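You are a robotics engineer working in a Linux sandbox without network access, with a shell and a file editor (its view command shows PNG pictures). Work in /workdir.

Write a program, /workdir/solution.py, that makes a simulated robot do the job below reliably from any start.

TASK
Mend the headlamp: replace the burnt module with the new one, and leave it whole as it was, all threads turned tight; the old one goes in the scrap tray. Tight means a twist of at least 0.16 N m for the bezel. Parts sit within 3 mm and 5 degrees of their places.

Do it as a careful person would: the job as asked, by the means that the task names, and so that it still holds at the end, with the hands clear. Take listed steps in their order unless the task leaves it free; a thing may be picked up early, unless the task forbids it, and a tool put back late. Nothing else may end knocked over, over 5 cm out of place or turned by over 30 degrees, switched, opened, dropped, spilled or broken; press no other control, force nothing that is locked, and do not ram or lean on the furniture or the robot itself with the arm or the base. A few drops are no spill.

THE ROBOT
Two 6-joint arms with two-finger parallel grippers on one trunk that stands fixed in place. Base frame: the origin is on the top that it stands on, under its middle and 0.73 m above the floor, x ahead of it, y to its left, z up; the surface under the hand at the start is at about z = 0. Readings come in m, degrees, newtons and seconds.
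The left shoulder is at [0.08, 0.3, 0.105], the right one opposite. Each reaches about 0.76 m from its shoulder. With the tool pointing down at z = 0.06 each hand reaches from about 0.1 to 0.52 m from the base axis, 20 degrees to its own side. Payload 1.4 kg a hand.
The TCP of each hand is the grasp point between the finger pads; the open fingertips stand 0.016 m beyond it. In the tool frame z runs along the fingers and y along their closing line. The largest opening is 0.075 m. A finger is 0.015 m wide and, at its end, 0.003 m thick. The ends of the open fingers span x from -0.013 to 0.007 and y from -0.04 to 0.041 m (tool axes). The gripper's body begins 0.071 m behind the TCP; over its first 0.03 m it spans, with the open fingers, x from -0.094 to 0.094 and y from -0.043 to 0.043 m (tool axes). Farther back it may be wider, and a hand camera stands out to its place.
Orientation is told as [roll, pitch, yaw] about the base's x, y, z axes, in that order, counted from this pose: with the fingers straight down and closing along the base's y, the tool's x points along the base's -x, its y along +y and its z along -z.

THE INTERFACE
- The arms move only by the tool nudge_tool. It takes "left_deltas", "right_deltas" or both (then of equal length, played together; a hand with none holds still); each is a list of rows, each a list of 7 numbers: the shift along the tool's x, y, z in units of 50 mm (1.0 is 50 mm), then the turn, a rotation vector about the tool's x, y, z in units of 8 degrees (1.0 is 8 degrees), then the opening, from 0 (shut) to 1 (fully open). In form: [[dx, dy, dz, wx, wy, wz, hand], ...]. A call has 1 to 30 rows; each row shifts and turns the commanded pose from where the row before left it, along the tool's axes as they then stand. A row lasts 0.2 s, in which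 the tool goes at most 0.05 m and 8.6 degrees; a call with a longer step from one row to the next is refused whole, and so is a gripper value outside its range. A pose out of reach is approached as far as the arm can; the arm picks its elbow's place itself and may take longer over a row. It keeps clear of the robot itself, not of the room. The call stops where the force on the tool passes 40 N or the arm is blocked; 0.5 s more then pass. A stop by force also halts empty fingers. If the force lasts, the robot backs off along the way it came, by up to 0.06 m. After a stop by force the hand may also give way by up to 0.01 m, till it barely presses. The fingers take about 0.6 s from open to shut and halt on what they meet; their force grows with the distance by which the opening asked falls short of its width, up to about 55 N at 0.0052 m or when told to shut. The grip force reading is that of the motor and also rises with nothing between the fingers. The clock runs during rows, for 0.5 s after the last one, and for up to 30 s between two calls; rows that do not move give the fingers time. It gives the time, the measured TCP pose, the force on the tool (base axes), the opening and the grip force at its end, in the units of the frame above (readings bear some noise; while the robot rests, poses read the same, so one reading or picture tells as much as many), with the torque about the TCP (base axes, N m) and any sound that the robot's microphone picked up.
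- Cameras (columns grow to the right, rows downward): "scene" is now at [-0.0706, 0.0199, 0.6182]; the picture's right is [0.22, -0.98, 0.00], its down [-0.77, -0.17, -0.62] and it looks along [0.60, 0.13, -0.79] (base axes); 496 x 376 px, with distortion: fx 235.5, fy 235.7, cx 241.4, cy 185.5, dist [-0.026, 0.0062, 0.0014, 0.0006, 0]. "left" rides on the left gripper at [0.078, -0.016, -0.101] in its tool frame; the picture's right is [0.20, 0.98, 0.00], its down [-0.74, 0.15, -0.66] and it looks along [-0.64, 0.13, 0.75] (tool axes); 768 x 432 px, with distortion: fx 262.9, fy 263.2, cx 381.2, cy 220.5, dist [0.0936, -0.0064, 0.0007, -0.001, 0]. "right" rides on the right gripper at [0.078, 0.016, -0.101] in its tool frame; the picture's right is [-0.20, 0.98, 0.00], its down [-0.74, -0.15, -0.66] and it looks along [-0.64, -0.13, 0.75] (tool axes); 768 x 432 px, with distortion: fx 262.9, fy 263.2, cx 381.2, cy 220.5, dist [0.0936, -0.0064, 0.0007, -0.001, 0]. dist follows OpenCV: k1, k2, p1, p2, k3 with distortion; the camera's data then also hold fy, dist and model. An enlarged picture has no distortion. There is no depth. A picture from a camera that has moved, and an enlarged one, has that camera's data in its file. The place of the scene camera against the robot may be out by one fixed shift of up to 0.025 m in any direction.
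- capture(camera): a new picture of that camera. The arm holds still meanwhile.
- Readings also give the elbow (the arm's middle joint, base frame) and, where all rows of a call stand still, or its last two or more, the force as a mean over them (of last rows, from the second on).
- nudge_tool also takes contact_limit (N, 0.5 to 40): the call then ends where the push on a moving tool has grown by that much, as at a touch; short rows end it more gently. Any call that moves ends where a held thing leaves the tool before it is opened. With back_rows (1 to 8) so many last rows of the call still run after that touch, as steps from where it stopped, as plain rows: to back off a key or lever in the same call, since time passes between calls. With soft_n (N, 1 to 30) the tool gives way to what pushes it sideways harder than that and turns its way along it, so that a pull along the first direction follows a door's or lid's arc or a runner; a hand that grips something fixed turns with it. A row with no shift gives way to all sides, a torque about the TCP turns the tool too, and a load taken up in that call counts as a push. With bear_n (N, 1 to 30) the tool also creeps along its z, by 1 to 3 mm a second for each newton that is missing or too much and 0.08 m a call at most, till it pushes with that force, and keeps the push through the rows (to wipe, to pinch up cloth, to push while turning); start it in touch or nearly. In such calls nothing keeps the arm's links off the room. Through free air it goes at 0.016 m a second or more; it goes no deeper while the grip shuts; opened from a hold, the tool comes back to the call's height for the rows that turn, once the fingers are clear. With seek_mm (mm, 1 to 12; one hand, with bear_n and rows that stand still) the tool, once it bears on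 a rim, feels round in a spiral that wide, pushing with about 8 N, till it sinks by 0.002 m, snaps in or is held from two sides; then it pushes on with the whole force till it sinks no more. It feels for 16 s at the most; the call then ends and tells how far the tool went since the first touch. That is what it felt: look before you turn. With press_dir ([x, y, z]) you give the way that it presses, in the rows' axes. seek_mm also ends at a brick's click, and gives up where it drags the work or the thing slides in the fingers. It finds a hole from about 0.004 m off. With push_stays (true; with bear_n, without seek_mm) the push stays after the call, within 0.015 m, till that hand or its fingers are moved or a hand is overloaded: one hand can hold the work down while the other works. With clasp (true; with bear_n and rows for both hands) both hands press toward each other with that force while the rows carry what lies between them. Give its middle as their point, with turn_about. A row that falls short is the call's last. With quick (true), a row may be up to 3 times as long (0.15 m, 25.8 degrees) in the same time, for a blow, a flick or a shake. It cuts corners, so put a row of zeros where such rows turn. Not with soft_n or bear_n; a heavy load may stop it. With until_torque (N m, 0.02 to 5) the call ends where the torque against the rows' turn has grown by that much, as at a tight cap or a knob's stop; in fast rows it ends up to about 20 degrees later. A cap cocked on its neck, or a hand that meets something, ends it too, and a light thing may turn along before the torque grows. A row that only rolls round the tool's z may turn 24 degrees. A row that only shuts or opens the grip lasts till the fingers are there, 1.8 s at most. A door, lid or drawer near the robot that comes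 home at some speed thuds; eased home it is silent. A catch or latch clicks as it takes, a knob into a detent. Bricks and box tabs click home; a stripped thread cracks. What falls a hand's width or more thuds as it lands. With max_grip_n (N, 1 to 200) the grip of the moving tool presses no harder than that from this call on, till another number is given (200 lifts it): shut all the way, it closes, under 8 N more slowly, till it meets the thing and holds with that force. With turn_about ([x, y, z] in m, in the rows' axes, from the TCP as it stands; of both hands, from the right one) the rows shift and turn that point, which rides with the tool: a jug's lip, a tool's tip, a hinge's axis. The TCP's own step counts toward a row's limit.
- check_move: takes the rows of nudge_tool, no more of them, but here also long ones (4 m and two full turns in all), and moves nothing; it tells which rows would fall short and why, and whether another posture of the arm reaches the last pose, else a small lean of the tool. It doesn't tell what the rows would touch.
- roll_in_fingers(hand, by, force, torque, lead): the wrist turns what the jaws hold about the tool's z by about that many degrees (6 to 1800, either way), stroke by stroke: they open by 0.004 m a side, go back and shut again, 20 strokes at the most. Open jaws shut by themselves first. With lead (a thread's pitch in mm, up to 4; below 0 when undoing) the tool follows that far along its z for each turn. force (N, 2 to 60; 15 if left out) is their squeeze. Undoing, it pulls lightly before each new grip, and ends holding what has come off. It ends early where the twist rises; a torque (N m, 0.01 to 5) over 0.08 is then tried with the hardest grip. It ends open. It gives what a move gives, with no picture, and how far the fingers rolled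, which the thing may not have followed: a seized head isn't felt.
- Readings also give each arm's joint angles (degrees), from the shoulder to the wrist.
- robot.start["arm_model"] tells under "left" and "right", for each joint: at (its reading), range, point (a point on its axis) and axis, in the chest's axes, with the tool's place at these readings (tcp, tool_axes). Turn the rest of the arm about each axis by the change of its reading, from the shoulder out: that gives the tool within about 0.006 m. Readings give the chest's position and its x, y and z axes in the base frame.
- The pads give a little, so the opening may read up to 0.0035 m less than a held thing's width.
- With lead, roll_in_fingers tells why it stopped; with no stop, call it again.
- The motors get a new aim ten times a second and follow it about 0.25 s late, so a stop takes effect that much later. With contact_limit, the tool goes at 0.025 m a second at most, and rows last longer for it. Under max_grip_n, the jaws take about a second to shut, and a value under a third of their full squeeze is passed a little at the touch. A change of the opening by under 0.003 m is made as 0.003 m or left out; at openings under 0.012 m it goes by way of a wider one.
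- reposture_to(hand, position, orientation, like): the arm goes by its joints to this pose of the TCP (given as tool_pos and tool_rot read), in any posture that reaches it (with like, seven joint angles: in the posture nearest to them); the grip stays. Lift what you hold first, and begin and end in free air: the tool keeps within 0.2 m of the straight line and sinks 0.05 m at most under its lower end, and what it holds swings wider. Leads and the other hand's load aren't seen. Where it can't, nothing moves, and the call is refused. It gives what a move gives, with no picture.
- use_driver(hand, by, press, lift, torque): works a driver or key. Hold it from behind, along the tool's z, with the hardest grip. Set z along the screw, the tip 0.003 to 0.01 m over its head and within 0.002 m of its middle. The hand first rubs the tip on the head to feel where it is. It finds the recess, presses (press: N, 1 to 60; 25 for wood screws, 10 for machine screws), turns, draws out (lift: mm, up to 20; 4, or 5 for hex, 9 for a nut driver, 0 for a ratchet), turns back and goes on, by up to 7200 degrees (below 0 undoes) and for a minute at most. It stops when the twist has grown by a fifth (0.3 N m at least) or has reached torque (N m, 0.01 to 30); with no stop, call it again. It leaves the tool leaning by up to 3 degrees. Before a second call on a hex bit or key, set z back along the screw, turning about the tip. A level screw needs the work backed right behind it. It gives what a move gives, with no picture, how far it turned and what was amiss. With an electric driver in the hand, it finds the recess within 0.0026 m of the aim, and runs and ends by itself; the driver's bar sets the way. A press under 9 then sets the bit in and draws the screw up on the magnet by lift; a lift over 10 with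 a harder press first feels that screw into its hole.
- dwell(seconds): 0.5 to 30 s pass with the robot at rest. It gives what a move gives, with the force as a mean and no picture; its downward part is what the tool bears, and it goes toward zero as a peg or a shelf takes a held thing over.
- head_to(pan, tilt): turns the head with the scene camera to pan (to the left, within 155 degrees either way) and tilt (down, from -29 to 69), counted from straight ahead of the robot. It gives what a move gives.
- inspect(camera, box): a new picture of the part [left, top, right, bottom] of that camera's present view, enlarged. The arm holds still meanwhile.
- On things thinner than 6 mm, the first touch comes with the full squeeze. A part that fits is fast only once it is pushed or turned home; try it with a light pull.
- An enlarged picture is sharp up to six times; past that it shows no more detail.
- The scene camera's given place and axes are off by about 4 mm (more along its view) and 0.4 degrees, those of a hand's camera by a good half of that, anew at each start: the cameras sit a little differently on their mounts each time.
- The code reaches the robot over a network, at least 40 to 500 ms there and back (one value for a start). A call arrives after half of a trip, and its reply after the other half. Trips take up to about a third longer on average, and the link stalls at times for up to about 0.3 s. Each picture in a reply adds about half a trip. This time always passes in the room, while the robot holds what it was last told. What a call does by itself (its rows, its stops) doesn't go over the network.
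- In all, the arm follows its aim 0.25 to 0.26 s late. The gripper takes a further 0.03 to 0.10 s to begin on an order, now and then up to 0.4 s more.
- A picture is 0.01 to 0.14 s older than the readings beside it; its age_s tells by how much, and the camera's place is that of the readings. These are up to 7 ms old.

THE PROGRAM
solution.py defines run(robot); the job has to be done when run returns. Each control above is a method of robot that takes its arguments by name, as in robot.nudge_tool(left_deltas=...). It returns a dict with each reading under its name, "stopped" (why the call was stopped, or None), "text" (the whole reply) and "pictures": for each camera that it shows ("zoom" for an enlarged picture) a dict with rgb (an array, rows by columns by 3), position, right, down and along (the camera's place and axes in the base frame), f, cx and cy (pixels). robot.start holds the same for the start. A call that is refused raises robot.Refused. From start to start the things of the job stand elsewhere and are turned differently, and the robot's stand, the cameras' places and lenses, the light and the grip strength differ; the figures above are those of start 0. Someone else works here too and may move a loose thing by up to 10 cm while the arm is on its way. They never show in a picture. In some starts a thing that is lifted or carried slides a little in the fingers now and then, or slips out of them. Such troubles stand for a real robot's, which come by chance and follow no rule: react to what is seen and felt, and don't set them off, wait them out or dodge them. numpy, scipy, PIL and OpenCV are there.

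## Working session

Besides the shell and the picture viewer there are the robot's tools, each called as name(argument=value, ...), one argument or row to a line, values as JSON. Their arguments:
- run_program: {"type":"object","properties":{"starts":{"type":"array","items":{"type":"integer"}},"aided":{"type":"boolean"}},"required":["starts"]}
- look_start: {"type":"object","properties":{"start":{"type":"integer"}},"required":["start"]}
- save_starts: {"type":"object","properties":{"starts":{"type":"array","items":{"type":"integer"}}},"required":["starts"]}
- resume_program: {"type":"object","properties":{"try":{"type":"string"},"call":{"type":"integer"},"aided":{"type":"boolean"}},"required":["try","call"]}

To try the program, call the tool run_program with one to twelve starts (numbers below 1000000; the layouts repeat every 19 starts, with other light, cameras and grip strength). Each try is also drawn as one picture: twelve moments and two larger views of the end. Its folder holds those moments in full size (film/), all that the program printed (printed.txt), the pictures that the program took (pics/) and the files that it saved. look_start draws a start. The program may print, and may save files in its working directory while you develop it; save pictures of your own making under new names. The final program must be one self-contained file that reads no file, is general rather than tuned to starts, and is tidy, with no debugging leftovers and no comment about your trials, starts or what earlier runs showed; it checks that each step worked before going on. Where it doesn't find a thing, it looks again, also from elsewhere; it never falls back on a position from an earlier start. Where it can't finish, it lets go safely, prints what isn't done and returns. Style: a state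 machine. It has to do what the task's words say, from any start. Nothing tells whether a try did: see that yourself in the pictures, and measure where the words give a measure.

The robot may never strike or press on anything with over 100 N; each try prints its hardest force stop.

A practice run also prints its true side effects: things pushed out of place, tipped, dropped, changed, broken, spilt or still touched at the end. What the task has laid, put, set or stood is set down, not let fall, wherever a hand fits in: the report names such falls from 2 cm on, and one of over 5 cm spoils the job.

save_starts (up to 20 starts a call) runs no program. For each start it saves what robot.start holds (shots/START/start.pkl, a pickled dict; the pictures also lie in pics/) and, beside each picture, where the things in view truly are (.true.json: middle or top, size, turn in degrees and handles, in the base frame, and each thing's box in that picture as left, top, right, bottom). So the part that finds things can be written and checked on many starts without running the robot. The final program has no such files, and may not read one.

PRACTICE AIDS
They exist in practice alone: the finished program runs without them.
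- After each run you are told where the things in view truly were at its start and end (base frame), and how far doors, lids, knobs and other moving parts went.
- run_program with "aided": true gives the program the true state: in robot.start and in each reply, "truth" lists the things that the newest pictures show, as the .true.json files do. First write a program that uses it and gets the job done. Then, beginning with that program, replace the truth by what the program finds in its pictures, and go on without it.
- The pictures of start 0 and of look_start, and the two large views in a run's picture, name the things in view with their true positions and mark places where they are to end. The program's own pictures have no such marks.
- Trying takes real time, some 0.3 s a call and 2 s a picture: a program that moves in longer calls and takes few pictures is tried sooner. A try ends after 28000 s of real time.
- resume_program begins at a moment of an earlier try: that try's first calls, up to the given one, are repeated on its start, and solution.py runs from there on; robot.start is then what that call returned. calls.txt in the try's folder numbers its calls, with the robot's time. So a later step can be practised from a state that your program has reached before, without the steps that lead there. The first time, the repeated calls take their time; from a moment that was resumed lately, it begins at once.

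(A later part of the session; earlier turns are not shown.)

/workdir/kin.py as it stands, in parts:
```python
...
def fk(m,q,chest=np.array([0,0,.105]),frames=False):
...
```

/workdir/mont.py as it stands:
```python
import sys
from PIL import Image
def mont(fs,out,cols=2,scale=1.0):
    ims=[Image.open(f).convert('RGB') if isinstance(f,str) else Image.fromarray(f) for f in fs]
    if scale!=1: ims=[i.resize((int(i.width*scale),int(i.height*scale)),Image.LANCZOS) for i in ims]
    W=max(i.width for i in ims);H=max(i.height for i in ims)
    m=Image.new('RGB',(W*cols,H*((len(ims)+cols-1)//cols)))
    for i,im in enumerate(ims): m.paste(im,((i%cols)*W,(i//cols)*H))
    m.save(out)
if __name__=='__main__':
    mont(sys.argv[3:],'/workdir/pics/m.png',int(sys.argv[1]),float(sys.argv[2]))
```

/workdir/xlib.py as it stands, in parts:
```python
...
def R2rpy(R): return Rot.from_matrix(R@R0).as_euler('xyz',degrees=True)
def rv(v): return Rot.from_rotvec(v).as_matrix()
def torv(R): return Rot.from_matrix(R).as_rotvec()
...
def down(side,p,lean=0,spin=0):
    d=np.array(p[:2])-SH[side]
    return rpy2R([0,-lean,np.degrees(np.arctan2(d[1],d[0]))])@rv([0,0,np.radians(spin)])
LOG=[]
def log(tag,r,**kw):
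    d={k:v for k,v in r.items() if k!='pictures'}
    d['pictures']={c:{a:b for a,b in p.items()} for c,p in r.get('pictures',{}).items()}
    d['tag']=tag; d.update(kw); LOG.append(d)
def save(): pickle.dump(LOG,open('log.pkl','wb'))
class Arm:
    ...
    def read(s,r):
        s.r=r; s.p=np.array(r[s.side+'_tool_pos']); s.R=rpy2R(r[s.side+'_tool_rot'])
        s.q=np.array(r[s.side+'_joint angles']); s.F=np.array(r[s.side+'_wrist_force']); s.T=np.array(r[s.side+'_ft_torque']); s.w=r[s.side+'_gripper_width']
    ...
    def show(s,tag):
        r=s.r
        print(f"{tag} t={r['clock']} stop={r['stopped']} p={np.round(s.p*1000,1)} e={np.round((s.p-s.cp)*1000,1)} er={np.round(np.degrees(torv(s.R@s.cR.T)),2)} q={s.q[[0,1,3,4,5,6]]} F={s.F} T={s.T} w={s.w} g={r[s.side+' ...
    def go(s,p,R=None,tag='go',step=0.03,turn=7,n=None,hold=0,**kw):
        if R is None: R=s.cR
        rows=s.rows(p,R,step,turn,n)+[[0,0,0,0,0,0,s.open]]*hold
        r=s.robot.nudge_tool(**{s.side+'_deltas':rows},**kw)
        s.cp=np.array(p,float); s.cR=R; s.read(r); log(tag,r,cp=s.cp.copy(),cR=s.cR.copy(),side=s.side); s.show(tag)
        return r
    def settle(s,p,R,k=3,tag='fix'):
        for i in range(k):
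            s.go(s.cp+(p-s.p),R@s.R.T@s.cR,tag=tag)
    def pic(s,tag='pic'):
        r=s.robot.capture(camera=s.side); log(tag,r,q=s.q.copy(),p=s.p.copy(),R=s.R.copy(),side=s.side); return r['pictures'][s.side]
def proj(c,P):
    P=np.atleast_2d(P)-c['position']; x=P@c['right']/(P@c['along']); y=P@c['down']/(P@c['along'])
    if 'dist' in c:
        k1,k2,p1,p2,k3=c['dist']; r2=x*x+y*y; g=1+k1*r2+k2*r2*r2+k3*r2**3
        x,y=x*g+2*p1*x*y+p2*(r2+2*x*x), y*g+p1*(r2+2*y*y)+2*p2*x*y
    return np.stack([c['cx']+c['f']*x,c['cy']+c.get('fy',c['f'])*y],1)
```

run_program(
  starts=[7,4],
  aided=true,
)

```text
start 7: the program ran to its end; ended at 97 s after 80 calls; force stops 0; side effects: none; picture: runs/004_start7/film.png
truly, at the start (base frame, m): new module middle [0.428, -0.112, 0.023], turned 96.0 degrees; lens middle [0.32, 0.0, 0.08], turned -90.0 degrees; bezel middle [0.32, 0.0, 0.067], turned -90.0 degrees; scrap tray top [0.415, 0.185, 0.016], turned -90.0 degrees; scrap tray middle [0.415, 0.185, 0.022], turned -90.0 degrees; headlamp board middle [0.365, 0.0, 0.012], turned -90.0 degrees; headlamp body middle [0.319, 0.0, 0.031], turned -90.0 degrees; headlamp leaflet middle [0.633, 0.0, 0.133], turned -90.0 degrees
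truly, at the end (base frame, m): new module middle [0.428, -0.112, 0.023], turned 96.0 degrees; lens middle [0.32, 0.0, 0.08], turned -90.0 degrees; bezel middle [0.32, 0.0, 0.067], turned -90.0 degrees; scrap tray top [0.415, 0.185, 0.016], turned -90.0 degrees; scrap tray middle [0.415, 0.185, 0.022], turned -90.0 degrees; headlamp board middle [0.365, 0.0, 0.012], turned -90.0 degrees; headlamp body middle [0.319, 0.0, 0.031], turned -90.0 degrees; headlamp leaflet middle [0.633, 0.0, 0.133], turned -90.0 degrees
 q=[48.9 35.3 54.7 84.3 89.9  0.5] F=[-0.2  0.2 -0.2] T=[-0.04  0.    0.01] w=0.075 g=0.0
go t=68.4 stop=None p=[231.3  80.1 149.3] e=[ 1.3  0.1 -0.7] er=[0.43 0.59 0.61] q=[51.9 11.9 86.  82.8 89.8  0.2] F=[-0.2  0.   0. ] T=[0.   0.06 0.01] w=0.075 g=0.1
go t=70.3 stop=None p=[230.   79.6  98.6] e=[ 0.  -0.4 -1.4] er=[0.19 0.4  0.41] q=[52.2 11.5 97.9 70.9 89.8  0.3] F=[ 1.2 -1.3  0.1] T=[0.02 0.03 0.  ] w=0.075 g=0.1
go t=72.2 stop=None p=[230.1  78.9  63.7] e=[ 0.1 -1.1  3.7] er=[-0.68 -0.27  0.4 ] q=[ 52.3  11.9 105.4  62.   89.8   0.4] F=[-0.2 -0.3  0.5] T=[-0.02  0.03  0.01] w=0.075 g=0.0
go t=74.2 stop=None p=[230.1  79.7  58.4] e=[ 0.1 -0.3 -1.6] er=[0.53 0.29 0.22] q=[ 52.4   4.1 114.8  51.8  90.2   0.3] F=[ 2.5 -2.7  1. ] T=[-0.02 -0.01  0.06] w=0.075 g=0.1
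go t=76.1 stop=None p=[229.6  81.2  99.6] e=[-0.4  1.2 -0.4] er=[-0.44 -0.09  0.11] q=[52.1 10.5 98.8 70.3 89.8  0. ] F=[-2.   1.7 -1.4] T=[-0.04  0.   -0.01] w=0.075 g=0.0
go t=78.1 stop=None p=[230.2  72.   99.9] e=[ 0.2  2.  -0.1] er=[-0.2   0.1   0.23] q=[53.2 12.4 96.5 71.  89.8 -0.1] F=[-1.6  3.5 -1.6] T=[-0.04  0.    0.06] w=0.075 g=0.0
go t=79.9 stop=None p=[229.6  77.1  97.9] e=[-0.4 -2.9 -2.1] er=[ 0.2   0.4  -0.29] q=[52.6 12.  97.6 70.9 89.8  0. ] F=[ 0.4 -1.9  0.9] T=[ 0.    0.04 -0.01] w=0.075 g=0.1
go t=81.6 stop=None p=[228.8  88.3  98.9] e=[-1.2 -1.7 -1.1] er=[ 0.19  0.41 -0.29] q=[51.3  9.9 99.8 70.7 89.8  0. ] F=[ 1.6 -3.   0.8] T=[0.02 0.04 0.01] w=0.075 g=0.0
go t=83.3 stop=None p=[227.6  82.7 100.5] e=[-2.4  2.7  0.5] er=[-0.2   0.1   0.31] q=[52.2 10.2 99.  70.7 89.8  0.3] F=[-0.8  2.6 -1.4] T=[-0.01  0.03 -0.03] w=0.075 g=0.0
go t=85.7 stop=None p=[318.8 119.9 100.8] e=[-1.2 -0.1  0.8] er=[-0.2  -0.11 -0.41] q=[34.8 19.1 87.7 73.  89.9 -0.3] F=[-3.6  2.7 -1.3] T=[-0.06 -0.04 -0.01] w=0.075 g=0.0
go t=87.9 stop=None p=[396.7 120.6 101.6] e=[-3.3  0.6  1.6] er=[ 0.27  0.08 -0.37] q=[28.1 25.  78.4 66.8 90.1 -0.1] F=[-2.7  1.4 -0.5] T=[ 0.02  0.02 -0.05] w=0.075 g=0.0
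go t=90.5 stop=None p=[399.4 120.   95. ] e=[-0.6  0.  -5. ] er=[ 0.82  0.74 -0.41] q=[24.  24.4 81.2 65.4 89.7 35.6] F=[ 2.6 -0.7  0.5] T=[0.01 0.03 0.02] w=0.075 g=0.1
go t=93.5 stop=None p=[322.5 119.  137.6] e=[ 2.5 -1.  -2.4] er=[-0.13  0.33  0.54] q=[34.4 10.8 88.9 70.4 89.7  0.3] F=[ 2.  -0.5  1.3] T=[-0.03 -0.03 -0.01] w=0.075 g=0.1
go t=96.2 stop=None p=[396.1 296.3 106.9] e=[-1.4  0.8  0.9] er=[-0.  -0.6 -0.6] q=[ 0.3 24.3 79.1 76.8 89.5 -0.2] F=[-3.6 -0.4 -1.4] T=[ 0.01 -0.03 -0.06] w=0.075 g=0.0

start 4: the program ran to its end; ended at 81 s after 80 calls; force stops 0; side effects: none; picture: runs/004_start4/film.png
truly, at the start (base frame, m): new module middle [0.329, -0.15, 0.023], turned 168.0 degrees; lens middle [0.22, 0.0, 0.08], turned -90.0 degrees; bezel middle [0.22, 0.0, 0.067], turned -90.0 degrees; scrap tray top [0.316, 0.021, 0.016], turned -118.0 degrees; scrap tray middle [0.316, 0.021, 0.022], turned -118.0 degrees; headlamp leaflet middle [0.533, 0.0, 0.133], turned -90.0 degrees; headlamp board middle [0.265, 0.0, 0.012], turned -90.0 degrees; headlamp body middle [0.219, 0.0, 0.031], turned -90.0 degrees
truly, at the end (base frame, m): new module middle [0.329, -0.15, 0.023], turned 168.0 degrees; lens middle [0.22, 0.0, 0.08], turned -90.0 degrees; bezel middle [0.22, 0.0, 0.067], turned -90.0 degrees; scrap tray top [0.316, 0.021, 0.016], turned -118.0 degrees; scrap tray middle [0.316, 0.021, 0.022], turned -118.0 degrees; headlamp leaflet middle [0.533, 0.0, 0.133], turned -90.0 degrees; headlamp board middle [0.265, 0.0, 0.012], turned -90.0 degrees; headlamp body middle [0.219, 0.0, 0.031], turned -90.0 degrees
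.1
go t=58.2 stop=None p=[132.2  78.  149.5] e=[ 2.2 -2.  -0.5] er=[-0.29 -0.09 -0.05] q=[72.   1.  98.  80.7 90.  -0.4] F=[ 1.5 -2.1  1.6] T=[-0.05  0.   -0.07] w=0.075 g=0.1
go t=59.7 stop=None p=[131.4  79.5 103. ] e=[ 1.4 -0.5  3. ] er=[-0.29 -0.09 -0.05] q=[ 72.1   0.8 108.7  70.2  90.   -0.3] F=[ 0.6 -1.5  1.1] T=[ 0.01 -0.01 -0.05] w=0.075 g=0.0
go t=61.2 stop=None p=[130.8  79.5  64.1] e=[ 0.8 -0.5  4.1] er=[-0.38 -0.12 -0.05] q=[ 72.2   2.1 116.4  61.   90.   -0.2] F=[1.1 0.1 1.3] T=[ 0.02  0.   -0.06] w=0.075 g=0.1
go t=62.7 stop=None p=[130.6  79.1  60.8] e=[ 0.6 -0.9  0.8] er=[ 0.1   0.34 -0.1 ] q=[ 72.1  -6.5 124.5  52.2  89.7  -0.3] F=[ 1.  -0.4 -0.2] T=[0.01 0.01 0.01] w=0.075 g=0.1
go t=64.2 stop=None p=[129.6  82.4  99.5] e=[-0.4  2.4 -0.5] er=[ 0.1   0.03 -0.15] q=[ 72.3   0.5 110.   69.7  90.   -0.2] F=[-0.1  1.9 -0.7] T=[ 0.01 -0.01 -0.01] w=0.075 g=0.0
go t=65.5 stop=None p=[130.   72.6  99.1] e=[ 0.   2.6 -0.9] er=[0.1  0.03 0.07] q=[ 72.9   2.6 107.9  69.6  90.   -0.2] F=[-0.3  1.7 -1.8] T=[ 0.01 -0.02  0.  ] w=0.075 g=0.1
go t=66.8 stop=None p=[130.3  77.5  99.2] e=[ 0.3 -2.5 -0.8] er=[ 0.1   0.03 -0.45] q=[ 72.6   1.6 108.8  69.7  90.   -0.2] F=[ 0.4 -1.7 -0.1] T=[ 0.    0.02 -0.01] w=0.075 g=0.0
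go t=68.1 stop=None p=[129.6  87.3  99.2] e=[-0.4 -2.7 -0.8] er=[ 0.19  0.06 -0.63] q=[ 71.9  -0.4 110.9  69.7  90.   -0.3] F=[ 0.  -1.9  0.8] T=[-0.03  0.   -0.07] w=0.075 g=0.0
go t=69.4 stop=None p=[129.5  82.5  99.7] e=[-0.5  2.5 -0.3] er=[0.19 0.06 0.15] q=[7.230e+01 6.000e-01 1.098e+02 6.980e+01 9.000e+01 1.000e-01] F=[-0.5  1.9 -0.4] T=[-0.02  0.01  0.  ] w=0.075 g=0.1
go t=71.4 stop=None p=[216.8 121.4  99.6] e=[-3.2  1.4 -0.4] er=[0.22 0.2  0.07] q=[ 48.7   2.7 107.7  69.9  90.    0.4] F=[-1.4  2.1 -2.3] T=[-0.02 -0.01  0.01] w=0.075 g=0.0
go t=73.1 stop=None p=[295.3 122.7 100. ] e=[-4.7  2.7  0. ] er=[0.22 0.46 0.15] q=[ 36.9   5.9 103.2  61.4  89.9   0.2] F=[-1.   1.  -1.1] T=[0.01 0.03 0.03] w=0.075 g=0.0
go t=75.3 stop=None p=[299.7 120.   98.2] e=[-0.3  0.  -1.8] er=[ 0.55  0.28 -0.59] q=[ 31.8   5.3 104.6  60.7  89.3  34.4] F=[ 1.  -0.6  0.3] T=[ 0.02 -0.01 -0.04] w=0.075 g=0.1
go t=78.1 stop=None p=[222.  117.5 138.7] e=[ 2.  -2.5 -1.3] er=[-0.32  0.51  0.66] q=[ 48.   -5.7 106.   69.8  89.5   0.4] F=[ 2.  -0.7 -0.2] T=[-0.03  0.01  0.06] w=0.075 g=0.2
go t=80.9 stop=None p=[393.3 294.5 115.3] e=[-1.7 -1.3  1.4] er=[-0.3  -0.1  -0.59] q=[ 0.6 24.9 76.7 79.8 89.4  0.1] F=[-4.1  0.1 -2.4] T=[-0.04 -0.01 -0.02] w=0.075 g=0.0
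```

```bash
cd /workdir; sed -i 's|^        print(f"{tag} t=|        out(f"{tag} t=|' xlib.py; cat >> xlib.py <<'EOF'
np.set_printoptions(suppress=True,linewidth=200)
def out(*a):
    with open('dbg.txt','a') as f: print(*a,file=f)
EOF
cat > bfit.py <<'EOF'
import numpy as np,cv2,pickle,sys
from xlib import *
from scipy.ndimage import map_coordinates
from scipy.optimize import least_squares
def camR(c): return np.stack([c['right'],c['down'],c['along']],1)
def moved(c,x):
    d=dict(c); R=rv(x[:3])@camR(c); u,_,vt=np.linalg.svd(R); R=u@vt
    d['right'],d['down'],d['along']=R.T; d['position']=c['position']+x[3:6]; return d
def board_pts(B,hx=.16,hy=.24):
    P=[];N=[];T=[];I=[]
    for k,(n,h,l) in enumerate((((1,0),hx,hy),((-1,0),hx,hy),((0,1),hy,hx),((0,-1),hy,hx))):
        n=np.array([*n,0.]);t=np.array([-n[1],n[0],0])
        for s in np.arange(-l+.005,l,.005): P.append(B+n*h+t*s);N.append(n);T.append(t);I.append(k)
    return map(np.array,(P,N,T,I))
def fit(c,B,dbg=None):
    rgb=cv2.GaussianBlur(c['rgb'].astype(np.float32),(0,0),0.7)
    g=(rgb[...,1]-rgb[...,0])
    H,W=g.shape
    P,N,T,I=board_pts(B)
    x=np.zeros(6)
    for rng in (40,25,12,6,3,3):
        d=moved(c,x); z=(P-d['position'])@d['along']
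        u=proj(d,P); t=proj(d,P+T*.001)-u; t/=np.linalg.norm(t,axis=1)[:,None]; n=np.stack([t[:,1],-t[:,0]],1)
        n*=np.sign(((proj(d,P+N*.001)-u)*n).sum(1))[:,None]
        ok=(z>.03)&(np.linalg.norm(P-d['position'],axis=1)<z*2.2)&(u[:,0]>3)&(u[:,0]<W-4)&(u[:,1]>3)&(u[:,1]<H-4)
        s=np.arange(-rng-3,rng+3.01,.5)
        pts=u[:,None]+n[:,None]*s[None,:,None]
        pr=map_coordinates(g,[pts[...,1],pts[...,0]],order=1,mode='nearest')
        G=map_coordinates(rgb[...,1],[pts[...,1],pts[...,0]],order=1,mode='nearest')
        sc=(pr[:,4:-8]-pr[:,8:-4])
        ins=pr[:,:-12]/(G[:,:-12]+5); outs=pr[:,12:]/(G[:,12:]+5)
        sc=np.where((ins>0.01)&(outs<-0.15),sc,0)
        far=I==0
        scf=np.where((ins>0.01)&(G[:,12:]>G[:,:-12]*1.2),G[:,3:-9]-G[:,6:-6],0)
        sc[far]=np.where(sc[far].max(1,keepdims=True)>10,sc[far],0)
        k=sc.argmax(1); ok&=sc.max(1)>10
        k=np.clip(k,1,sc.shape[1]-2); r=np.arange(len(k)); a,b,cc=sc[r,k-1],sc[r,k],sc[r,k+1]
        off=s[k+6]+0.5*np.clip(0.5*(a-cc)/(a-2*b+cc-1e-9),-1,1)
        m=u+n*off[:,None]
        f=lambda x:np.r_[((proj(moved(c,x),P[ok])-m[ok])*n[ok]).sum(1),x[:3]/0.3,x[3:]/.03]
        sol=least_squares(f,x,loss='cauchy',f_scale=max(.4,rng/6),x_scale=[1,1,1,.2,.2,.2]); x=sol.x
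    res=f(x)[:-6]
    if dbg is not None:
        im=c['rgb'].copy()
        for q in u[(z>.03)]: cv2.circle(im,tuple(int(v) for v in np.clip(q,-999,9999)),1,(0,0,255),-1)
        for q in m[ok]: cv2.circle(im,tuple(int(v) for v in q),1,(255,255,0),-1)
        dbg.append(im)
    cov=np.linalg.inv(sol.jac.T@sol.jac)*0.09
    return x,np.median(abs(res)),np.bincount(I[ok][abs(res)<1],minlength=4),np.sqrt(np.diag(cov))
if __name__=='__main__':
    from mont import mont
    L=pickle.load(open(sys.argv[1]+'/log.pkl','rb'))
    B=np.array([t for t in L[0]['truth'] if t['name']=='headlamp board'][0]['centre'])
    dbg=[];o=[]
    for l in L:
        if l['tag']=='pic':
            c=l['pictures'][l['side']]
            x,r,n,sd=fit(c,B,dbg)
            tcp=c['position']+x[3:]+rv(x[:3])@(l['p']-c['position'])
            print(l['side'][0],l['q'][[0,1,3,4,5,6]],'rot(tool)',np.round(np.degrees(l['R'].T@x[:3]),2),'dtcp(tool)',np.round(l['R'].T@(tcp-l['p'])*1000,1),round(r,2),n,np.round(np.degrees(sd[:3]).max(),2),np.round(sd[3:].max()*1000,1))
            o.append((l['side'],l['q'],l['p'],l['R'],c['position'],x,n,sd))
    pickle.dump(o,open(sys.argv[1]+'/fit.pkl','wb'))
    mont([dbg[i] for i in (0,3,7,16,19,28)],'pics/m.png',2)
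EOF
python3 bfit.py runs/004_start7
```

```text
r [49.3 30.1 59.2 80.2 90.   0.8] rot(tool) [ 0.81  1.15 -1.56] dtcp(tool) [ 0.3 -0.3  2.9] 0.13 [ 9 30 36  0] 0.06 0.6
r [49.1 20.  75.4 65.1 90.1  0.5] rot(tool) [ 0.79  1.16 -1.8 ] dtcp(tool) [1.9 1.  3.7] 0.13 [ 7 22 40  0] 0.92 5.1
r [49.2 35.  55.2 84.5 90.1  0.3] rot(tool) [ 0.84  1.12 -1.68] dtcp(tool) [-0.6  0.1  2.5] 0.14 [ 9 34 31  0] 0.07 0.6
r [45.5 33.3 59.3 82.9 89.9 35.8] rot(tool) [ 1.8   0.56 -1.95] dtcp(tool) [0.9 4.8 3.4] 0.09 [ 7  0 26 44] 0.74 6.3
r [ 52.9  33.8  58.9  83.1  90.2 -35.3] rot(tool) [ 0.09  1.4  -1.49] dtcp(tool) [2.8 0.9 3.2] 0.19 [ 0 36 23  0] 1.15 8.9
r [49.3 35.5 54.3 85.1 90.  -0.5] rot(tool) [ 0.84  1.26 -1.89] dtcp(tool) [-0.7  1.3  2.7] 0.16 [ 8 36 30  0] 0.06 0.5
r [52.4 11.8 86.6 82.  89.9  0. ] rot(tool) [ 0.71  1.2  -1.41] dtcp(tool) [-1.1 -1.1  1.4] 0.09 [13 71 12 47] 0.06 0.4
r [52.5 11.3 97.5 71.2 89.9  0.1] rot(tool) [-1.4  -8.38 -3.32] dtcp(tool) [ 22.8 -13.2   4.5] 0.13 [ 2 51 11 47] 0.11 0.9
r [ 52.5  12.  104.4  62.9  90.    0.2] rot(tool) [  4.83 -11.64  -3.85] dtcp(tool) [-17.5  -0.7  47.3] 0.2 [ 2 25  9  0] 0.21 7.4
r [ 52.4   3.9 114.6  51.8  90.    0.3] rot(tool) [-0.2   0.01 -2.15] dtcp(tool) [-2.2  2.3 -0.7] 0.11 [ 4 33  1  0] 1.26 8.8
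r [52.3 10.6 98.8 70.5 90.   0.1] rot(tool) [-1.3  -8.41 -3.49] dtcp(tool) [ 22.  -12.4   5.5] 0.14 [ 3 44  9 47] 0.12 1.0
r [53.2 12.2 96.7 70.8 89.9  0.1] rot(tool) [-1.66 -8.2  -3.13] dtcp(tool) [ 22.5 -12.4   0.5] 0.12 [ 3 46 10 45] 0.11 0.9
r [52.8 11.7 98.2 70.5 90.   0.1] rot(tool) [-1.34 -8.2  -3.62] dtcp(tool) [ 21.6 -11.5   4.1] 0.1 [ 3 36  9 47] 0.13 1.0
r [ 51.2  10.  100.   70.5  89.9   0. ] rot(tool) [-1.1  -8.43 -3.68] dtcp(tool) [ 21.2 -12.3   8.8] 0.1 [ 3 43  9 50] 0.13 1.1
r [52.4 10.4 98.9 70.5 90.   0.1] rot(tool) [-1.14 -8.58 -3.39] dtcp(tool) [ 22.4 -13.7   6.5] 0.16 [ 3 46 10 48] 0.13 1.0
r [34.8 19.  88.1 72.6 90.2 -0.1] rot(tool) [ 0.55  0.71 -1.74] dtcp(tool) [-1.8  0.6  0.9] 0.12 [ 6 19 17 44] 0.08 0.4
r [28.2 24.4 79.2 66.4 90.2  0. ] rot(tool) [ 0.18 -0.32 -2.39] dtcp(tool) [ 0.2 -3.8  6.4] 0.1 [ 7  0  2 29] 0.91 5.0
r [23.9 24.3 81.  65.5 89.2 35.3] rot(tool) [ 0.37  0.53 -1.85] dtcp(tool) [-0.3  1.5 -0.4] 0.06 [ 5  0  0 33] 1.34 8.6
r [34.3 10.8 88.7 70.7 89.6  0.5] rot(tool) [ 0.44  0.81 -1.57] dtcp(tool) [ 0.  -0.4  1.8] 0.12 [ 6 14 25 40] 0.1 0.5
l [48.9 29.7 59.5 80.1 90.1  0.5] rot(tool) [-2.    4.62  1.27] dtcp(tool) [ 9.5 11.2  2.9] 0.09 [13 36  8 44] 0.05 0.4
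l [48.9 20.  75.5 65.3 90.2  0.4] rot(tool) [ 0.41  0.89 -0.21] dtcp(tool) [ 53.6  51.7 -16.5] 0.08 [ 1 39  0 45] 1.23 8.5
l [48.9 34.7 55.5 84.  89.8  0. ] rot(tool) [-1.95  4.55  1.23] dtcp(tool) [ 8.9 11.2  2.1] 0.08 [13 41  8 40] 0.04 0.3
l [ 52.8  34.   58.8  83.2  90.1 -35.5] rot(tool) [1.1  4.65 1.14] dtcp(tool) [17.1  5.6  2.8] 0.09 [ 5 38  0 43] 0.18 2.1
l [45.4 34.  58.7 83.3 89.9 35.9] rot(tool) [-5.25  2.94  1.56] dtcp(tool) [4.8 3.9 4. ] 0.09 [ 7  0 35 40] 0.73 6.1
l [48.9 35.3 54.7 84.3 89.9  0.5] rot(tool) [-2.7   6.04  1.61] dtcp(tool) [ 43.6  70.2 -65. ] 0.08 [ 1 50  6 34] 0.38 2.6
l [51.9 11.9 86.  82.8 89.8  0.2] rot(tool) [-1.87  4.49  1.05] dtcp(tool) [ 7.7 12.9  0.5] 0.1 [12 82 37 28] 0.05 0.3
l [52.2 11.5 97.9 70.9 89.8  0.3] rot(tool) [-1.88  4.72  1.06] dtcp(tool) [ 7.6 12.6 -0.1] 0.1 [ 6 78 35  7] 0.08 0.5
l [ 52.3  11.9 105.4  62.   89.8   0.4] rot(tool) [-1.9   4.6   1.08] dtcp(tool) [ 8.3 13.  -0.2] 0.11 [ 6 57 32 16] 0.05 0.4
l [ 52.4   4.1 114.8  51.8  90.2   0.3] rot(tool) [-2.18  4.84  1.32] dtcp(tool) [3.1 7.1 5.1] 0.11 [ 6 75  0 14] 0.32 8.7
l [52.1 10.5 98.8 70.3 89.8  0. ] rot(tool) [-1.84  4.66  1.09] dtcp(tool) [ 6.8 11.9 -0.5] 0.1 [ 6 73 35  6] 0.08 0.5
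l [53.2 12.4 96.5 71.  89.8 -0.1] rot(tool) [-1.83  4.58  1.  ] dtcp(tool) [ 7.6 13.1 -0.3] 0.12 [ 6 64 32  3] 0.08 0.5
l [52.6 12.  97.6 70.9 89.8  0. ] rot(tool) [-1.87  4.65  1.38] dtcp(tool) [ 7.5 11.3  0.3] 0.11 [ 6 56 34  5] 0.08 0.6
l [51.3  9.9 99.8 70.7 89.8  0. ] rot(tool) [-1.81  4.76  1.33] dtcp(tool) [ 7.4 11.1 -0.7] 0.1 [ 6 67 37  8] 0.08 0.5
l [52.2 10.2 99.  70.7 89.8  0.3] rot(tool) [-1.85  4.7   1.01] dtcp(tool) [ 7.6 12.9 -0.5] 0.13 [ 6 72 36  6] 0.09 0.6
l [34.8 19.1 87.7 73.  89.9 -0.3] rot(tool) [-1.83  4.08  1.46] dtcp(tool) [ 4.8  7.4 -0.3] 0.07 [ 6 22 32 36] 0.05 0.2
l [28.1 25.  78.4 66.8 90.1 -0.1] rot(tool) [-1.69  4.39  1.52] dtcp(tool) [6.2 5.  1.6] 0.1 [14  0 16 23] 0.09 0.5
l [24.  24.4 81.2 65.4 89.7 35.6] rot(tool) [-4.46  2.13  1.94] dtcp(tool) [5.6 5.1 4.3] 0.07 [ 6  0 21  0] 1.26 8.8
l [34.4 10.8 88.9 70.4 89.7  0.3] rot(tool) [-1.78  4.47  1.15] dtcp(tool) [6.9 8.3 2.2] 0.13 [ 5 13 26 34] 0.07 0.4
```

View /workdir/pics/m.png

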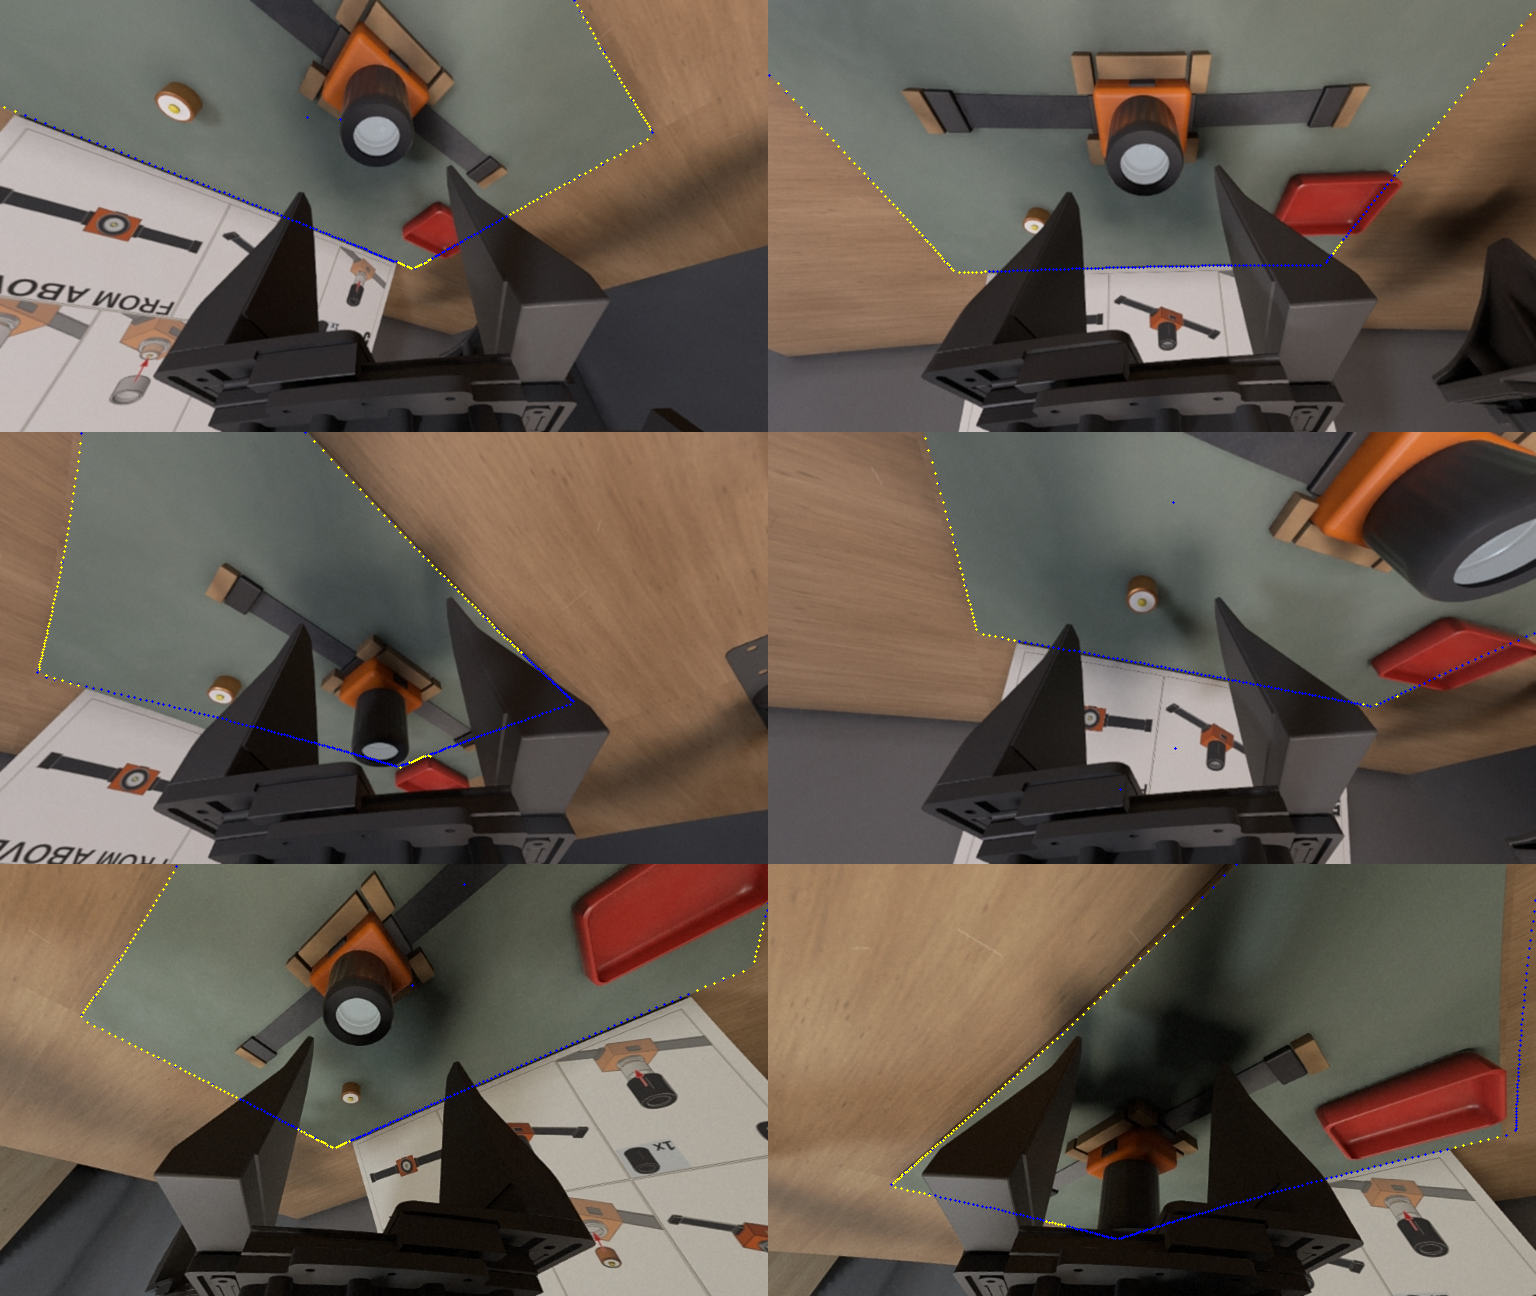

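```bash
cd /workdir; cat > x2.py <<'EOF'
from xlib import *
from bfit import *
from kin import fk,J
import bfit
def ik(m,P,R,q0):
    f=lambda q:np.r_[(fk(m,q)[0]-P),0.2*torv(fk(m,q)[1]@R.T)]
    return least_squares(f,q0,method='lm').x
def fit2(c,B,x,rngs=(8,4,3),prior=(0.01,0.003)):
    rgb=cv2.GaussianBlur(c['rgb'].astype(np.float32),(0,0),0.7)
    g=(rgb[...,1]-rgb[...,0]); H,W=g.shape
    P,N,T,I=board_pts(B); x0=x.copy()
    for rng in rngs:
        d=moved(c,x); z=(P-d['position'])@d['along']
        u=proj(d,P); t=proj(d,P+T*.001)-u; t/=np.linalg.norm(t,axis=1)[:,None]; n=np.stack([t[:,1],-t[:,0]],1)
        n*=np.sign(((proj(d,P+N*.001)-u)*n).sum(1))[:,None]
        ok=(z>.03)&(np.linalg.norm(P-d['position'],axis=1)<z*2.2)&(u[:,0]>3)&(u[:,0]<W-4)&(u[:,1]>3)&(u[:,1]<H-4)
        s=np.arange(-rng-3,rng+3.01,.5)
        pts=u[:,None]+n[:,None]*s[None,:,None]
        pr=map_coordinates(g,[pts[...,1],pts[...,0]],order=1,mode='nearest')
        G=map_coordinates(rgb[...,1],[pts[...,1],pts[...,0]],order=1,mode='nearest')
        sc=(pr[:,4:-8]-pr[:,8:-4])
        ins=pr[:,:-12]/(G[:,:-12]+5); outs=pr[:,12:]/(G[:,12:]+5)
        sc=np.where((ins>-0.01)&(outs<-0.15),sc,0)
        k=sc.argmax(1); ok&=sc.max(1)>10
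        k=np.clip(k,1,sc.shape[1]-2); r=np.arange(len(k)); a,b,cc=sc[r,k-1],sc[r,k],sc[r,k+1]
        off=s[k+6]+0.5*np.clip(0.5*(a-cc)/(a-2*b+cc-1e-9),-1,1)
        m=u+n*off[:,None]
        f=lambda x:np.r_[((proj(moved(c,x),P[ok])-m[ok])*n[ok]).sum(1),(x-x0)[:3]/prior[0]*.3,(x-x0)[3:]/prior[1]*.3]
        sol=least_squares(f,x,loss='soft_l1',f_scale=max(.4,rng/6),x_scale=[1,1,1,.2,.2,.2]); x=sol.x
    res=f(x)[:-6]
    return x,np.median(abs(res)),np.bincount(I[ok][abs(res)<1],minlength=4)
class VArm(Arm):
    def __init__(s,robot,side,B,state=None):
        super().__init__(robot,side); s.B=np.array(B); s.m=pickle.load(open('/workdir/shots/0/start.pkl','rb'))['arm_model'][side]
        s.dq=np.zeros(6); s.seen=False
        if state: s.__dict__.update(state)
    def state(s): return {k:getattr(s,k) for k in ('cp','cR','open','dq','seen')}
    def qr(s): return ik(s.m,s.p,s.R,s.q[J])
    def true(s): return fk(s.m,s.qr()+s.dq)
    def look(s,tag='pic'):
        c=s.pic(tag); P,R=s.true(); w=torv(R@s.R.T)
        x=np.r_[w,P+rv(w)@(c['position']-s.p)-c['position']]
        if s.seen: x,r,n=fit2(c,s.B,x)
        else: x,r,n,_=fit(c,s.B)
        s.seen=True
        P2=c['position']+x[3:]+rv(x[:3])@(s.p-c['position']);R2=rv(x[:3])@s.R
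        q=s.qr(); s.dq=ik(s.m,P2,R2,q)-q
        LOG[-1]['x']=x
        out('look',np.round(P2*1000,1),np.round(R2rpy(R2),2),'jump',np.round((P2-P)*1000,1),'dq',np.round(s.dq,2),round(r,2),n)
        s.c=moved(c,x); s.c0=c; s.x=x
        return s.c
    def aim(s,P,R):
        return fk(s.m,ik(s.m,np.array(P),R,s.qr())-s.dq)
    def to(s,P,R,k=0,**kw):
        p,Rr=s.aim(P,R); r=s.go(p,Rr,**kw)
        if k: s.settle(p,Rr,k)
        return r
    def servo(s,P,R,k=2):
        for i in range(k):
            s.look(); s.settle(*s.aim(P,R),2)
    def zoom(s,P,half=0.045,tag='z'):
        u=proj(s.c,P)[0]; h=half*s.c['f']/((np.array(P)-s.c['position'])@s.c['along']); h=max(h,36)
        r=s.robot.inspect(camera=s.side,box=[int(max(0,u[0]-h*16/9)),int(max(0,u[1]-h)),int(min(768,u[0]+h*16/9)),int(min(432,u[1]+h))]); log(tag,r,x=s.x)
    def grip(s,o,**kw):
        s.open=o; return s.go(s.cp,tag='grip',hold=2,**kw)
def scene(robot,P,half=0.05,c=None):
    c=c or pickle.load(open('/workdir/scene.pkl','rb'))
    u=proj(c,P)[0]; h=max(31,half*c['f']/((np.array(P)-c['position'])@c['along']))
    r=robot.inspect(camera='scene',box=[int(u[0]-h*1.32),int(u[1]-h),int(u[0]+h*1.32),int(u[1]+h)]); log('sz',r)
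    for t in r.get('truth',[]):
        if 'centre' in t and 'board' not in t['name'] and 'leaf' not in t['name']: out('   T',t['name'],t['centre'],t['size'],t['yaw'],t['tilt'],t['foot_top_z'])
def note(r): out('  |'.join(l for l in r['text'].split('\n') if not l.startswith(('left_','right_','chest','head','clock'))))
EOF
cat > solution.py <<'EOF'
import sys,os
sys.path.insert(0,'/workdir')
from x2 import *
def run(robot):
    T={t['name']:t for t in robot.start['truth'] if 'centre' in t}
    L=np.array(T['bezel']['centre']); L[2]=0
    pickle.dump(robot.start['pictures']['scene'],open('/workdir/scene.pkl','wb'))
    side='right'
    a=VArm(robot,side,T['headlamp board']['centre'])
    a.go(a.p+[-0.03,0,0.03],down(side,a.p,8))
    p=L+[0,0,.15]; a.go(p,down(side,p,10)); a.look()
    R=down(side,L)
    a.to(L+[0,0,.12],R); a.servo(L+[0,0,.12],R,1); a.look(); a.zoom(L+[0,0,.08],.035)
    a.to(L+[0,0,.08],R); a.servo(L+[0,0,.08],R,2); a.look(); a.zoom(L+[0,0,.08],.035)
    a.grip(0,max_grip_n=20); a.look(); a.zoom(L+[0,0,.08],.035)
    scene(robot,L+[0,0,.06])
    for i in range(5):
        r=robot.roll_in_fingers(hand=side,by=-180,force=20,lead=-2); a.read(r); a.show('roll'); note(r); log('roll',r)
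        scene(robot,L+[0,0,.06])
    pickle.dump(a.state(),open('state.pkl','wb'))
    save()
EOF
```

```text
(no output)
```

run_program(
  starts=[6],
  aided=true,
)

```text
start 6: the program ran to its end; ended at 361 s after 32 calls; force stops 0; side effects: lamp bezel is still touched; picture: runs/005_start6/film.png
truly, at the start (base frame, m): new module middle [0.434, -0.12, 0.023], turned -35.0 degrees; lens middle [0.32, -0.05, 0.08], turned -90.0 degrees; bezel middle [0.32, -0.05, 0.067], turned -90.0 degrees; scrap tray top [0.415, 0.135, 0.016], turned -90.0 degrees; scrap tray middle [0.415, 0.135, 0.022], turned -90.0 degrees; headlamp board middle [0.365, -0.05, 0.012], turned -90.0 degrees; headlamp body middle [0.319, -0.05, 0.031], turned -90.0 degrees; headlamp leaflet middle [0.633, -0.05, 0.133], turned -90.0 degrees
truly, at the end (base frame, m): new module middle [0.434, -0.12, 0.023], turned -35.0 degrees; lens middle [0.323, -0.049, 0.081], turned -90.0 degrees; bezel middle [0.322, -0.051, 0.069], turned 104.0 degrees; scrap tray top [0.415, 0.135, 0.016], turned -90.0 degrees; headlamp body middle [0.32, -0.051, 0.032], turned -90.0 degrees; headlamp board middle [0.365, -0.05, 0.012], turned -90.0 degrees; scrap tray middle [0.415, 0.135, 0.022], turned -90.0 degrees; headlamp leaflet middle [0.633, -0.05, 0.133], turned -90.0 degrees
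```

```bash
cd /workdir; d=$(ls -d runs/*|tail -1); echo $d; grep -v "T scrap\|T new" $d/dbg.txt | cut -c1-260; cat $d/calls.txt | tail -22; ls $d/pics/*zoom.png
```

```text
runs/005_start6
go t=1.0 stop=None p=[ 368.3 -297.2  147.8] e=[ 0.9 -1.6 -1.3] er=[ 0.29  0.5  -0.41] q=[ 0.4 10.8 86.6 75.1 89.7  0.1] F=[4.2 1.1 1.4] T=[-0.01  0.03 -0.05] w=0.075 g=0.1
go t=3.4 stop=None p=[317.5 -50.9 150.9] e=[-2.5 -0.9  0.9] er=[ 0.35  0.06 -0.52] q=[43.8 19.9 74.3 75.6 89.8  0.6] F=[-3.  -3.4 -2.6] T=[ 0.04 -0.04 -0.04] w=0.075 g=0.1
look [316.3 -54.1 151.8] [-2.15 -9.64 44.6 ] jump [-1.2 -3.2  0.9] dq [ 0.92 -0.13 -0.    0.7   2.38 -0.37] 0.11 [7 0 2 5]
go t=4.7 stop=None p=[319.9 -46.5 121. ] e=[-1.4  0.4  2.1] er=[-0.06 -0.8   0.21] q=[43.4 29.9 67.5 81.5 88.2  0.6] F=[-1.  -0.9 -0.8] T=[-0.02 -0.02  0.02] w=0.075 g=0.0
look [321.8 -49.4 122.2] [-0.39 -0.39 44.22] jump [3.1 0.1 0. ] dq [ 0.56  0.67 -1.2   1.26  2.18 -0.86] 0.25 [13 27 28  0]
fix t=5.7 stop=None p=[320.  -46.4 120.8] e=[0.5 1.1 4.1] er=[ 0.23 -1.09  0.45] q=[43.2 29.9 67.5 81.4 87.9  0.6] F=[1.5 1.  0.9] T=[ 0.   -0.05  0.  ] w=0.075 g=0.0
fix t=6.4 stop=None p=[318.8 -46.9 119.2] e=[1.2 1.3 4.5] er=[ 0.39 -0.95  0.6 ] q=[43.2 30.  67.7 81.5 87.6  0.6] F=[-0.5 -0.6  0.7] T=[-0.06 -0.02  0.03] w=0.075 g=0.0
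look [320.7 -49.6 120.2] [ 0.2  -0.06 44.04] jump [ 0.   0.3 -0.2] dq [ 0.6   0.66 -1.16  1.17  2.2  -0.85] 0.24 [12 27 30  0]
go t=7.8 stop=None p=[317.6 -46.2  77.4] e=[-0.2  1.4 -1.6] er=[-0.23  0.24  0.37] q=[43.5 30.1 77.2 72.3 87.8  0.7] F=[2.4 2.5 1.1] T=[-0.01  0.07  0.05] w=0.075 g=0.1
look [319.5 -49.8  77.5] [ 0.18  0.45 44.16] jump [-0.3 -1.2 -0.9] dq [ 0.42  0.53 -0.74  0.98  2.02 -0.94] 0.24 [ 6 26 28  0]
fix t=8.8 stop=None p=[318.  -47.1  76.9] e=[-0.3  0.7 -4.5] er=[-0.33  0.75  0.45] q=[43.3 30.  77.4 72.2 87.7  0.7] F=[1.3 0.9 0.5] T=[-0.05 -0.01  0.02] w=0.075 g=0.1
fix t=9.6 stop=None p=[318.1 -47.4  78.5] e=[-0.3 -0.3 -5.9] er=[-0.44  1.11  0.43] q=[43.3 29.8 77.4 72.3 87.8  0.7] F=[ 0.3  0.4 -0.7] T=[ 0.03  0.02 -0.01] w=0.075 g=0.1
look [320.  -50.1  77.8] [ 0.14  0.18 43.85] jump [ 0.   0.9 -0.8] dq [ 0.52  0.53 -0.57  0.65  2.06 -0.83] 0.23 [ 5 28 28  0]
fix t=10.6 stop=None p=[317.4 -47.2  79.1] e=[-1.  -0.3 -7.5] er=[-0.4   1.26  0.41] q=[43.3 29.7 77.4 72.3 87.8  0.8] F=[ 0.4  0.  -0.9] T=[ 0.06 -0.01  0.03] w=0.075 g=0.0
fix t=11.4 stop=None p=[318.  -46.8  82.7] e=[-1.   0.2 -5.5] er=[-0.1   0.69  0.28] q=[43.5 29.1 77.4 72.3 88.1  1. ] F=[ 1.7  0.8 -0.4] T=[0.02 0.   0.05] w=0.075 g=0.0
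look [320.4 -50.2  82.7] [-0.18 -0.49 43.69] jump [ 0.5 -0.7  0.6] dq [ 0.4   0.64 -0.86  0.97  2.06 -0.89] 0.24 [ 8 28 28  0]
grip t=15.2 stop=None p=[318.2 -48.3  82.7] e=[-0.8 -1.3 -5.5] er=[-0.31  0.77 -0.02] q=[43.3 29.1 77.4 72.5 88.2  1.2] F=[-1.1 -0.4  0.1] T=[-0.03 -0.01 -0.02] w=0.0462 g=16.1
look [320.4 -51.4  82.9] [-0.39 -0.33 43.47] jump [-0.2  0.3  0.3] dq [ 0.51  0.61 -0.88  0.98  2.18 -0.86] 0.22 [ 8 25 33  0]
   T lens [0.32, -0.05, 0.08] [0.035, 0.035, 0.016] -90.0 0 [0.072, 0.088]
   T bezel [0.321, -0.051, 0.067] [0.047, 0.047, 0.048] -90.0 0 [0.043, 0.092]
   T headlamp body [0.32, -0.051, 0.031] [0.304, 0.054, 0.038] -90.0 0 [0.012, 0.05]
roll t=83.9 stop=None p=[315.8 -46.5  70.1] e=[ -3.2   0.5 -18.1] er=[ -1.06  -4.51 125.77] q=[  50.6   14.1  101.2   63.1   89.2 -117.4] F=[-0.1 -0.7 -0.3] T=[ 0.01  0.01 -0.04] w=0.075 g=0.1
fingers rolled: -65.0  |strokes: 4
   T lens [0.319, -0.049, 0.08] [0.035, 0.035, 0.016] -90.0 0 [0.072, 0.088]
   T bezel [0.32, -0.05, 0.068] [0.047, 0.047, 0.048] -28.0 0 [0.043, 0.092]
   T headlamp body [0.319, -0.05, 0.031] [0.304, 0.054, 0.038] -90.0 0 [0.012, 0.05]
roll t=153.7 stop=None p=[316.7 -46.2  62.1] e=[ -2.3   0.8 -26.1] er=[ -1.57  -4.04 115.48] q=[  51.2   16.2  100.4   61.8   89.6 -106.5] F=[0.8 0.  0.8] T=[-0.03  0.02 -0.04] w=0.0748 g=0.1
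fingers rolled: -42.0  |strokes: 3
   T lens [0.32, -0.049, 0.08] [0.035, 0.035, 0.016] -90.0 0 [0.072, 0.088]
   T bezel [0.321, -0.049, 0.068] [0.047, 0.047, 0.048] 11.0 0 [0.043, 0.092]
   T headlamp body [0.32, -0.049, 0.031] [0.304, 0.054, 0.038] -90.0 0 [0.012, 0.05]
roll t=220.7 stop=None p=[313.6 -45.   60.2] e=[ -5.4   2.  -28. ] er=[ -0.6   -3.14 101.98] q=[ 51.6  18.6  97.5  62.7  88.8 -92.6] F=[-1.   0.9 -0.3] T=[-0.02  0.02  0.01] w=0.0746 g=0.0
fingers rolled: -125.0  |strokes: 3
   T lens [0.321, -0.049, 0.08] [0.035, 0.035, 0.016] -89.0 0 [0.072, 0.088]
   T bezel [0.32, -0.05, 0.068] [0.047, 0.047, 0.048] 133.0 0 [0.044, 0.092]
   T headlamp body [0.319, -0.05, 0.031] [0.304, 0.054, 0.038] -89.0 0 [0.012, 0.05]
roll t=295.3 stop=None p=[311.7 -42.9  64. ] e=[ -7.3   4.1 -24.2] er=[-0.93 -2.87 98.3 ] q=[ 52.2  19.2  95.8  63.9  89.1 -88.3] F=[1.8 1.2 1.2] T=[ 0.02  0.04 -0.06] w=0.075 g=0.0
fingers rolled: -80.0  |strokes: 3
   T lens [0.322, -0.049, 0.08] [0.035, 0.035, 0.016] -90.0 0 [0.072, 0.088]
   T bezel [0.321, -0.05, 0.069] [0.047, 0.047, 0.048] -153.0 0 [0.044, 0.093]
   T headlamp body [0.32, -0.05, 0.031] [0.304, 0.054, 0.038] -90.0 0 [0.012, 0.05]
roll t=360.9 stop=the grip shut on nothing p=[290.4 -36.1  61. ] e=[-28.6  10.9 -27.2] er=[  3.11  -2.18 120.52] q=[  53.8   15.6  100.9   64.1   86.  -109. ] F=[0.1 0.7 0.9] T=[-0.02 -0.03 -0.04] w=0.0 g=33.8
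fingers rolled: -23.0  |strokes: 1  |stopped: the grip shut on nothing
   T lens [0.323, -0.049, 0.081] [0.035, 0.035, 0.016] -90.0 1 [0.072, 0.089]
   T bezel [0.322, -0.051, 0.069] [0.047, 0.047, 0.048] 104.0 1 [0.044, 0.094]
   T headlamp body [0.32, -0.051, 0.032] [0.304, 0.054, 0.038] -90.0 1 [0.012, 0.051]
11 7.9 s capture
12 8.8 s nudge_tool
13 9.6 s nudge_tool
14 9.7 s capture
15 10.6 s nudge_tool
16 11.4 s nudge_tool
17 11.5 s capture
18 11.6 s inspect
19 15.2 s nudge_tool
20 15.2 s capture
21 15.4 s inspect
22 15.6 s inspect
23 83.9 s roll_in_fingers
24 84.0 s inspect
25 153.7 s roll_in_fingers
26 153.8 s inspect
27 220.7 s roll_in_fingers
28 220.8 s inspect
29 295.3 s roll_in_fingers
30 295.4 s inspect
31 360.9 s roll_in_fingers
32 361.0 s inspect
runs/005_start6/pics/010_zoom.png
runs/005_start6/pics/020_zoom.png
runs/005_start6/pics/023_zoom.png
runs/005_start6/pics/024_zoom.png
runs/005_start6/pics/027_zoom.png
runs/005_start6/pics/030_zoom.png
runs/005_start6/pics/033_zoom.png
runs/005_start6/pics/036_zoom.png
runs/005_start6/pics/039_zoom.png
```

```bash
cd /workdir/runs/005_start6/pics; python3 /workdir/mont.py 3 0.8 020_zoom.png 023_zoom.png 024_zoom.png 027_zoom.png 036_zoom.png 039_zoom.png
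```

```text
(no output)
```

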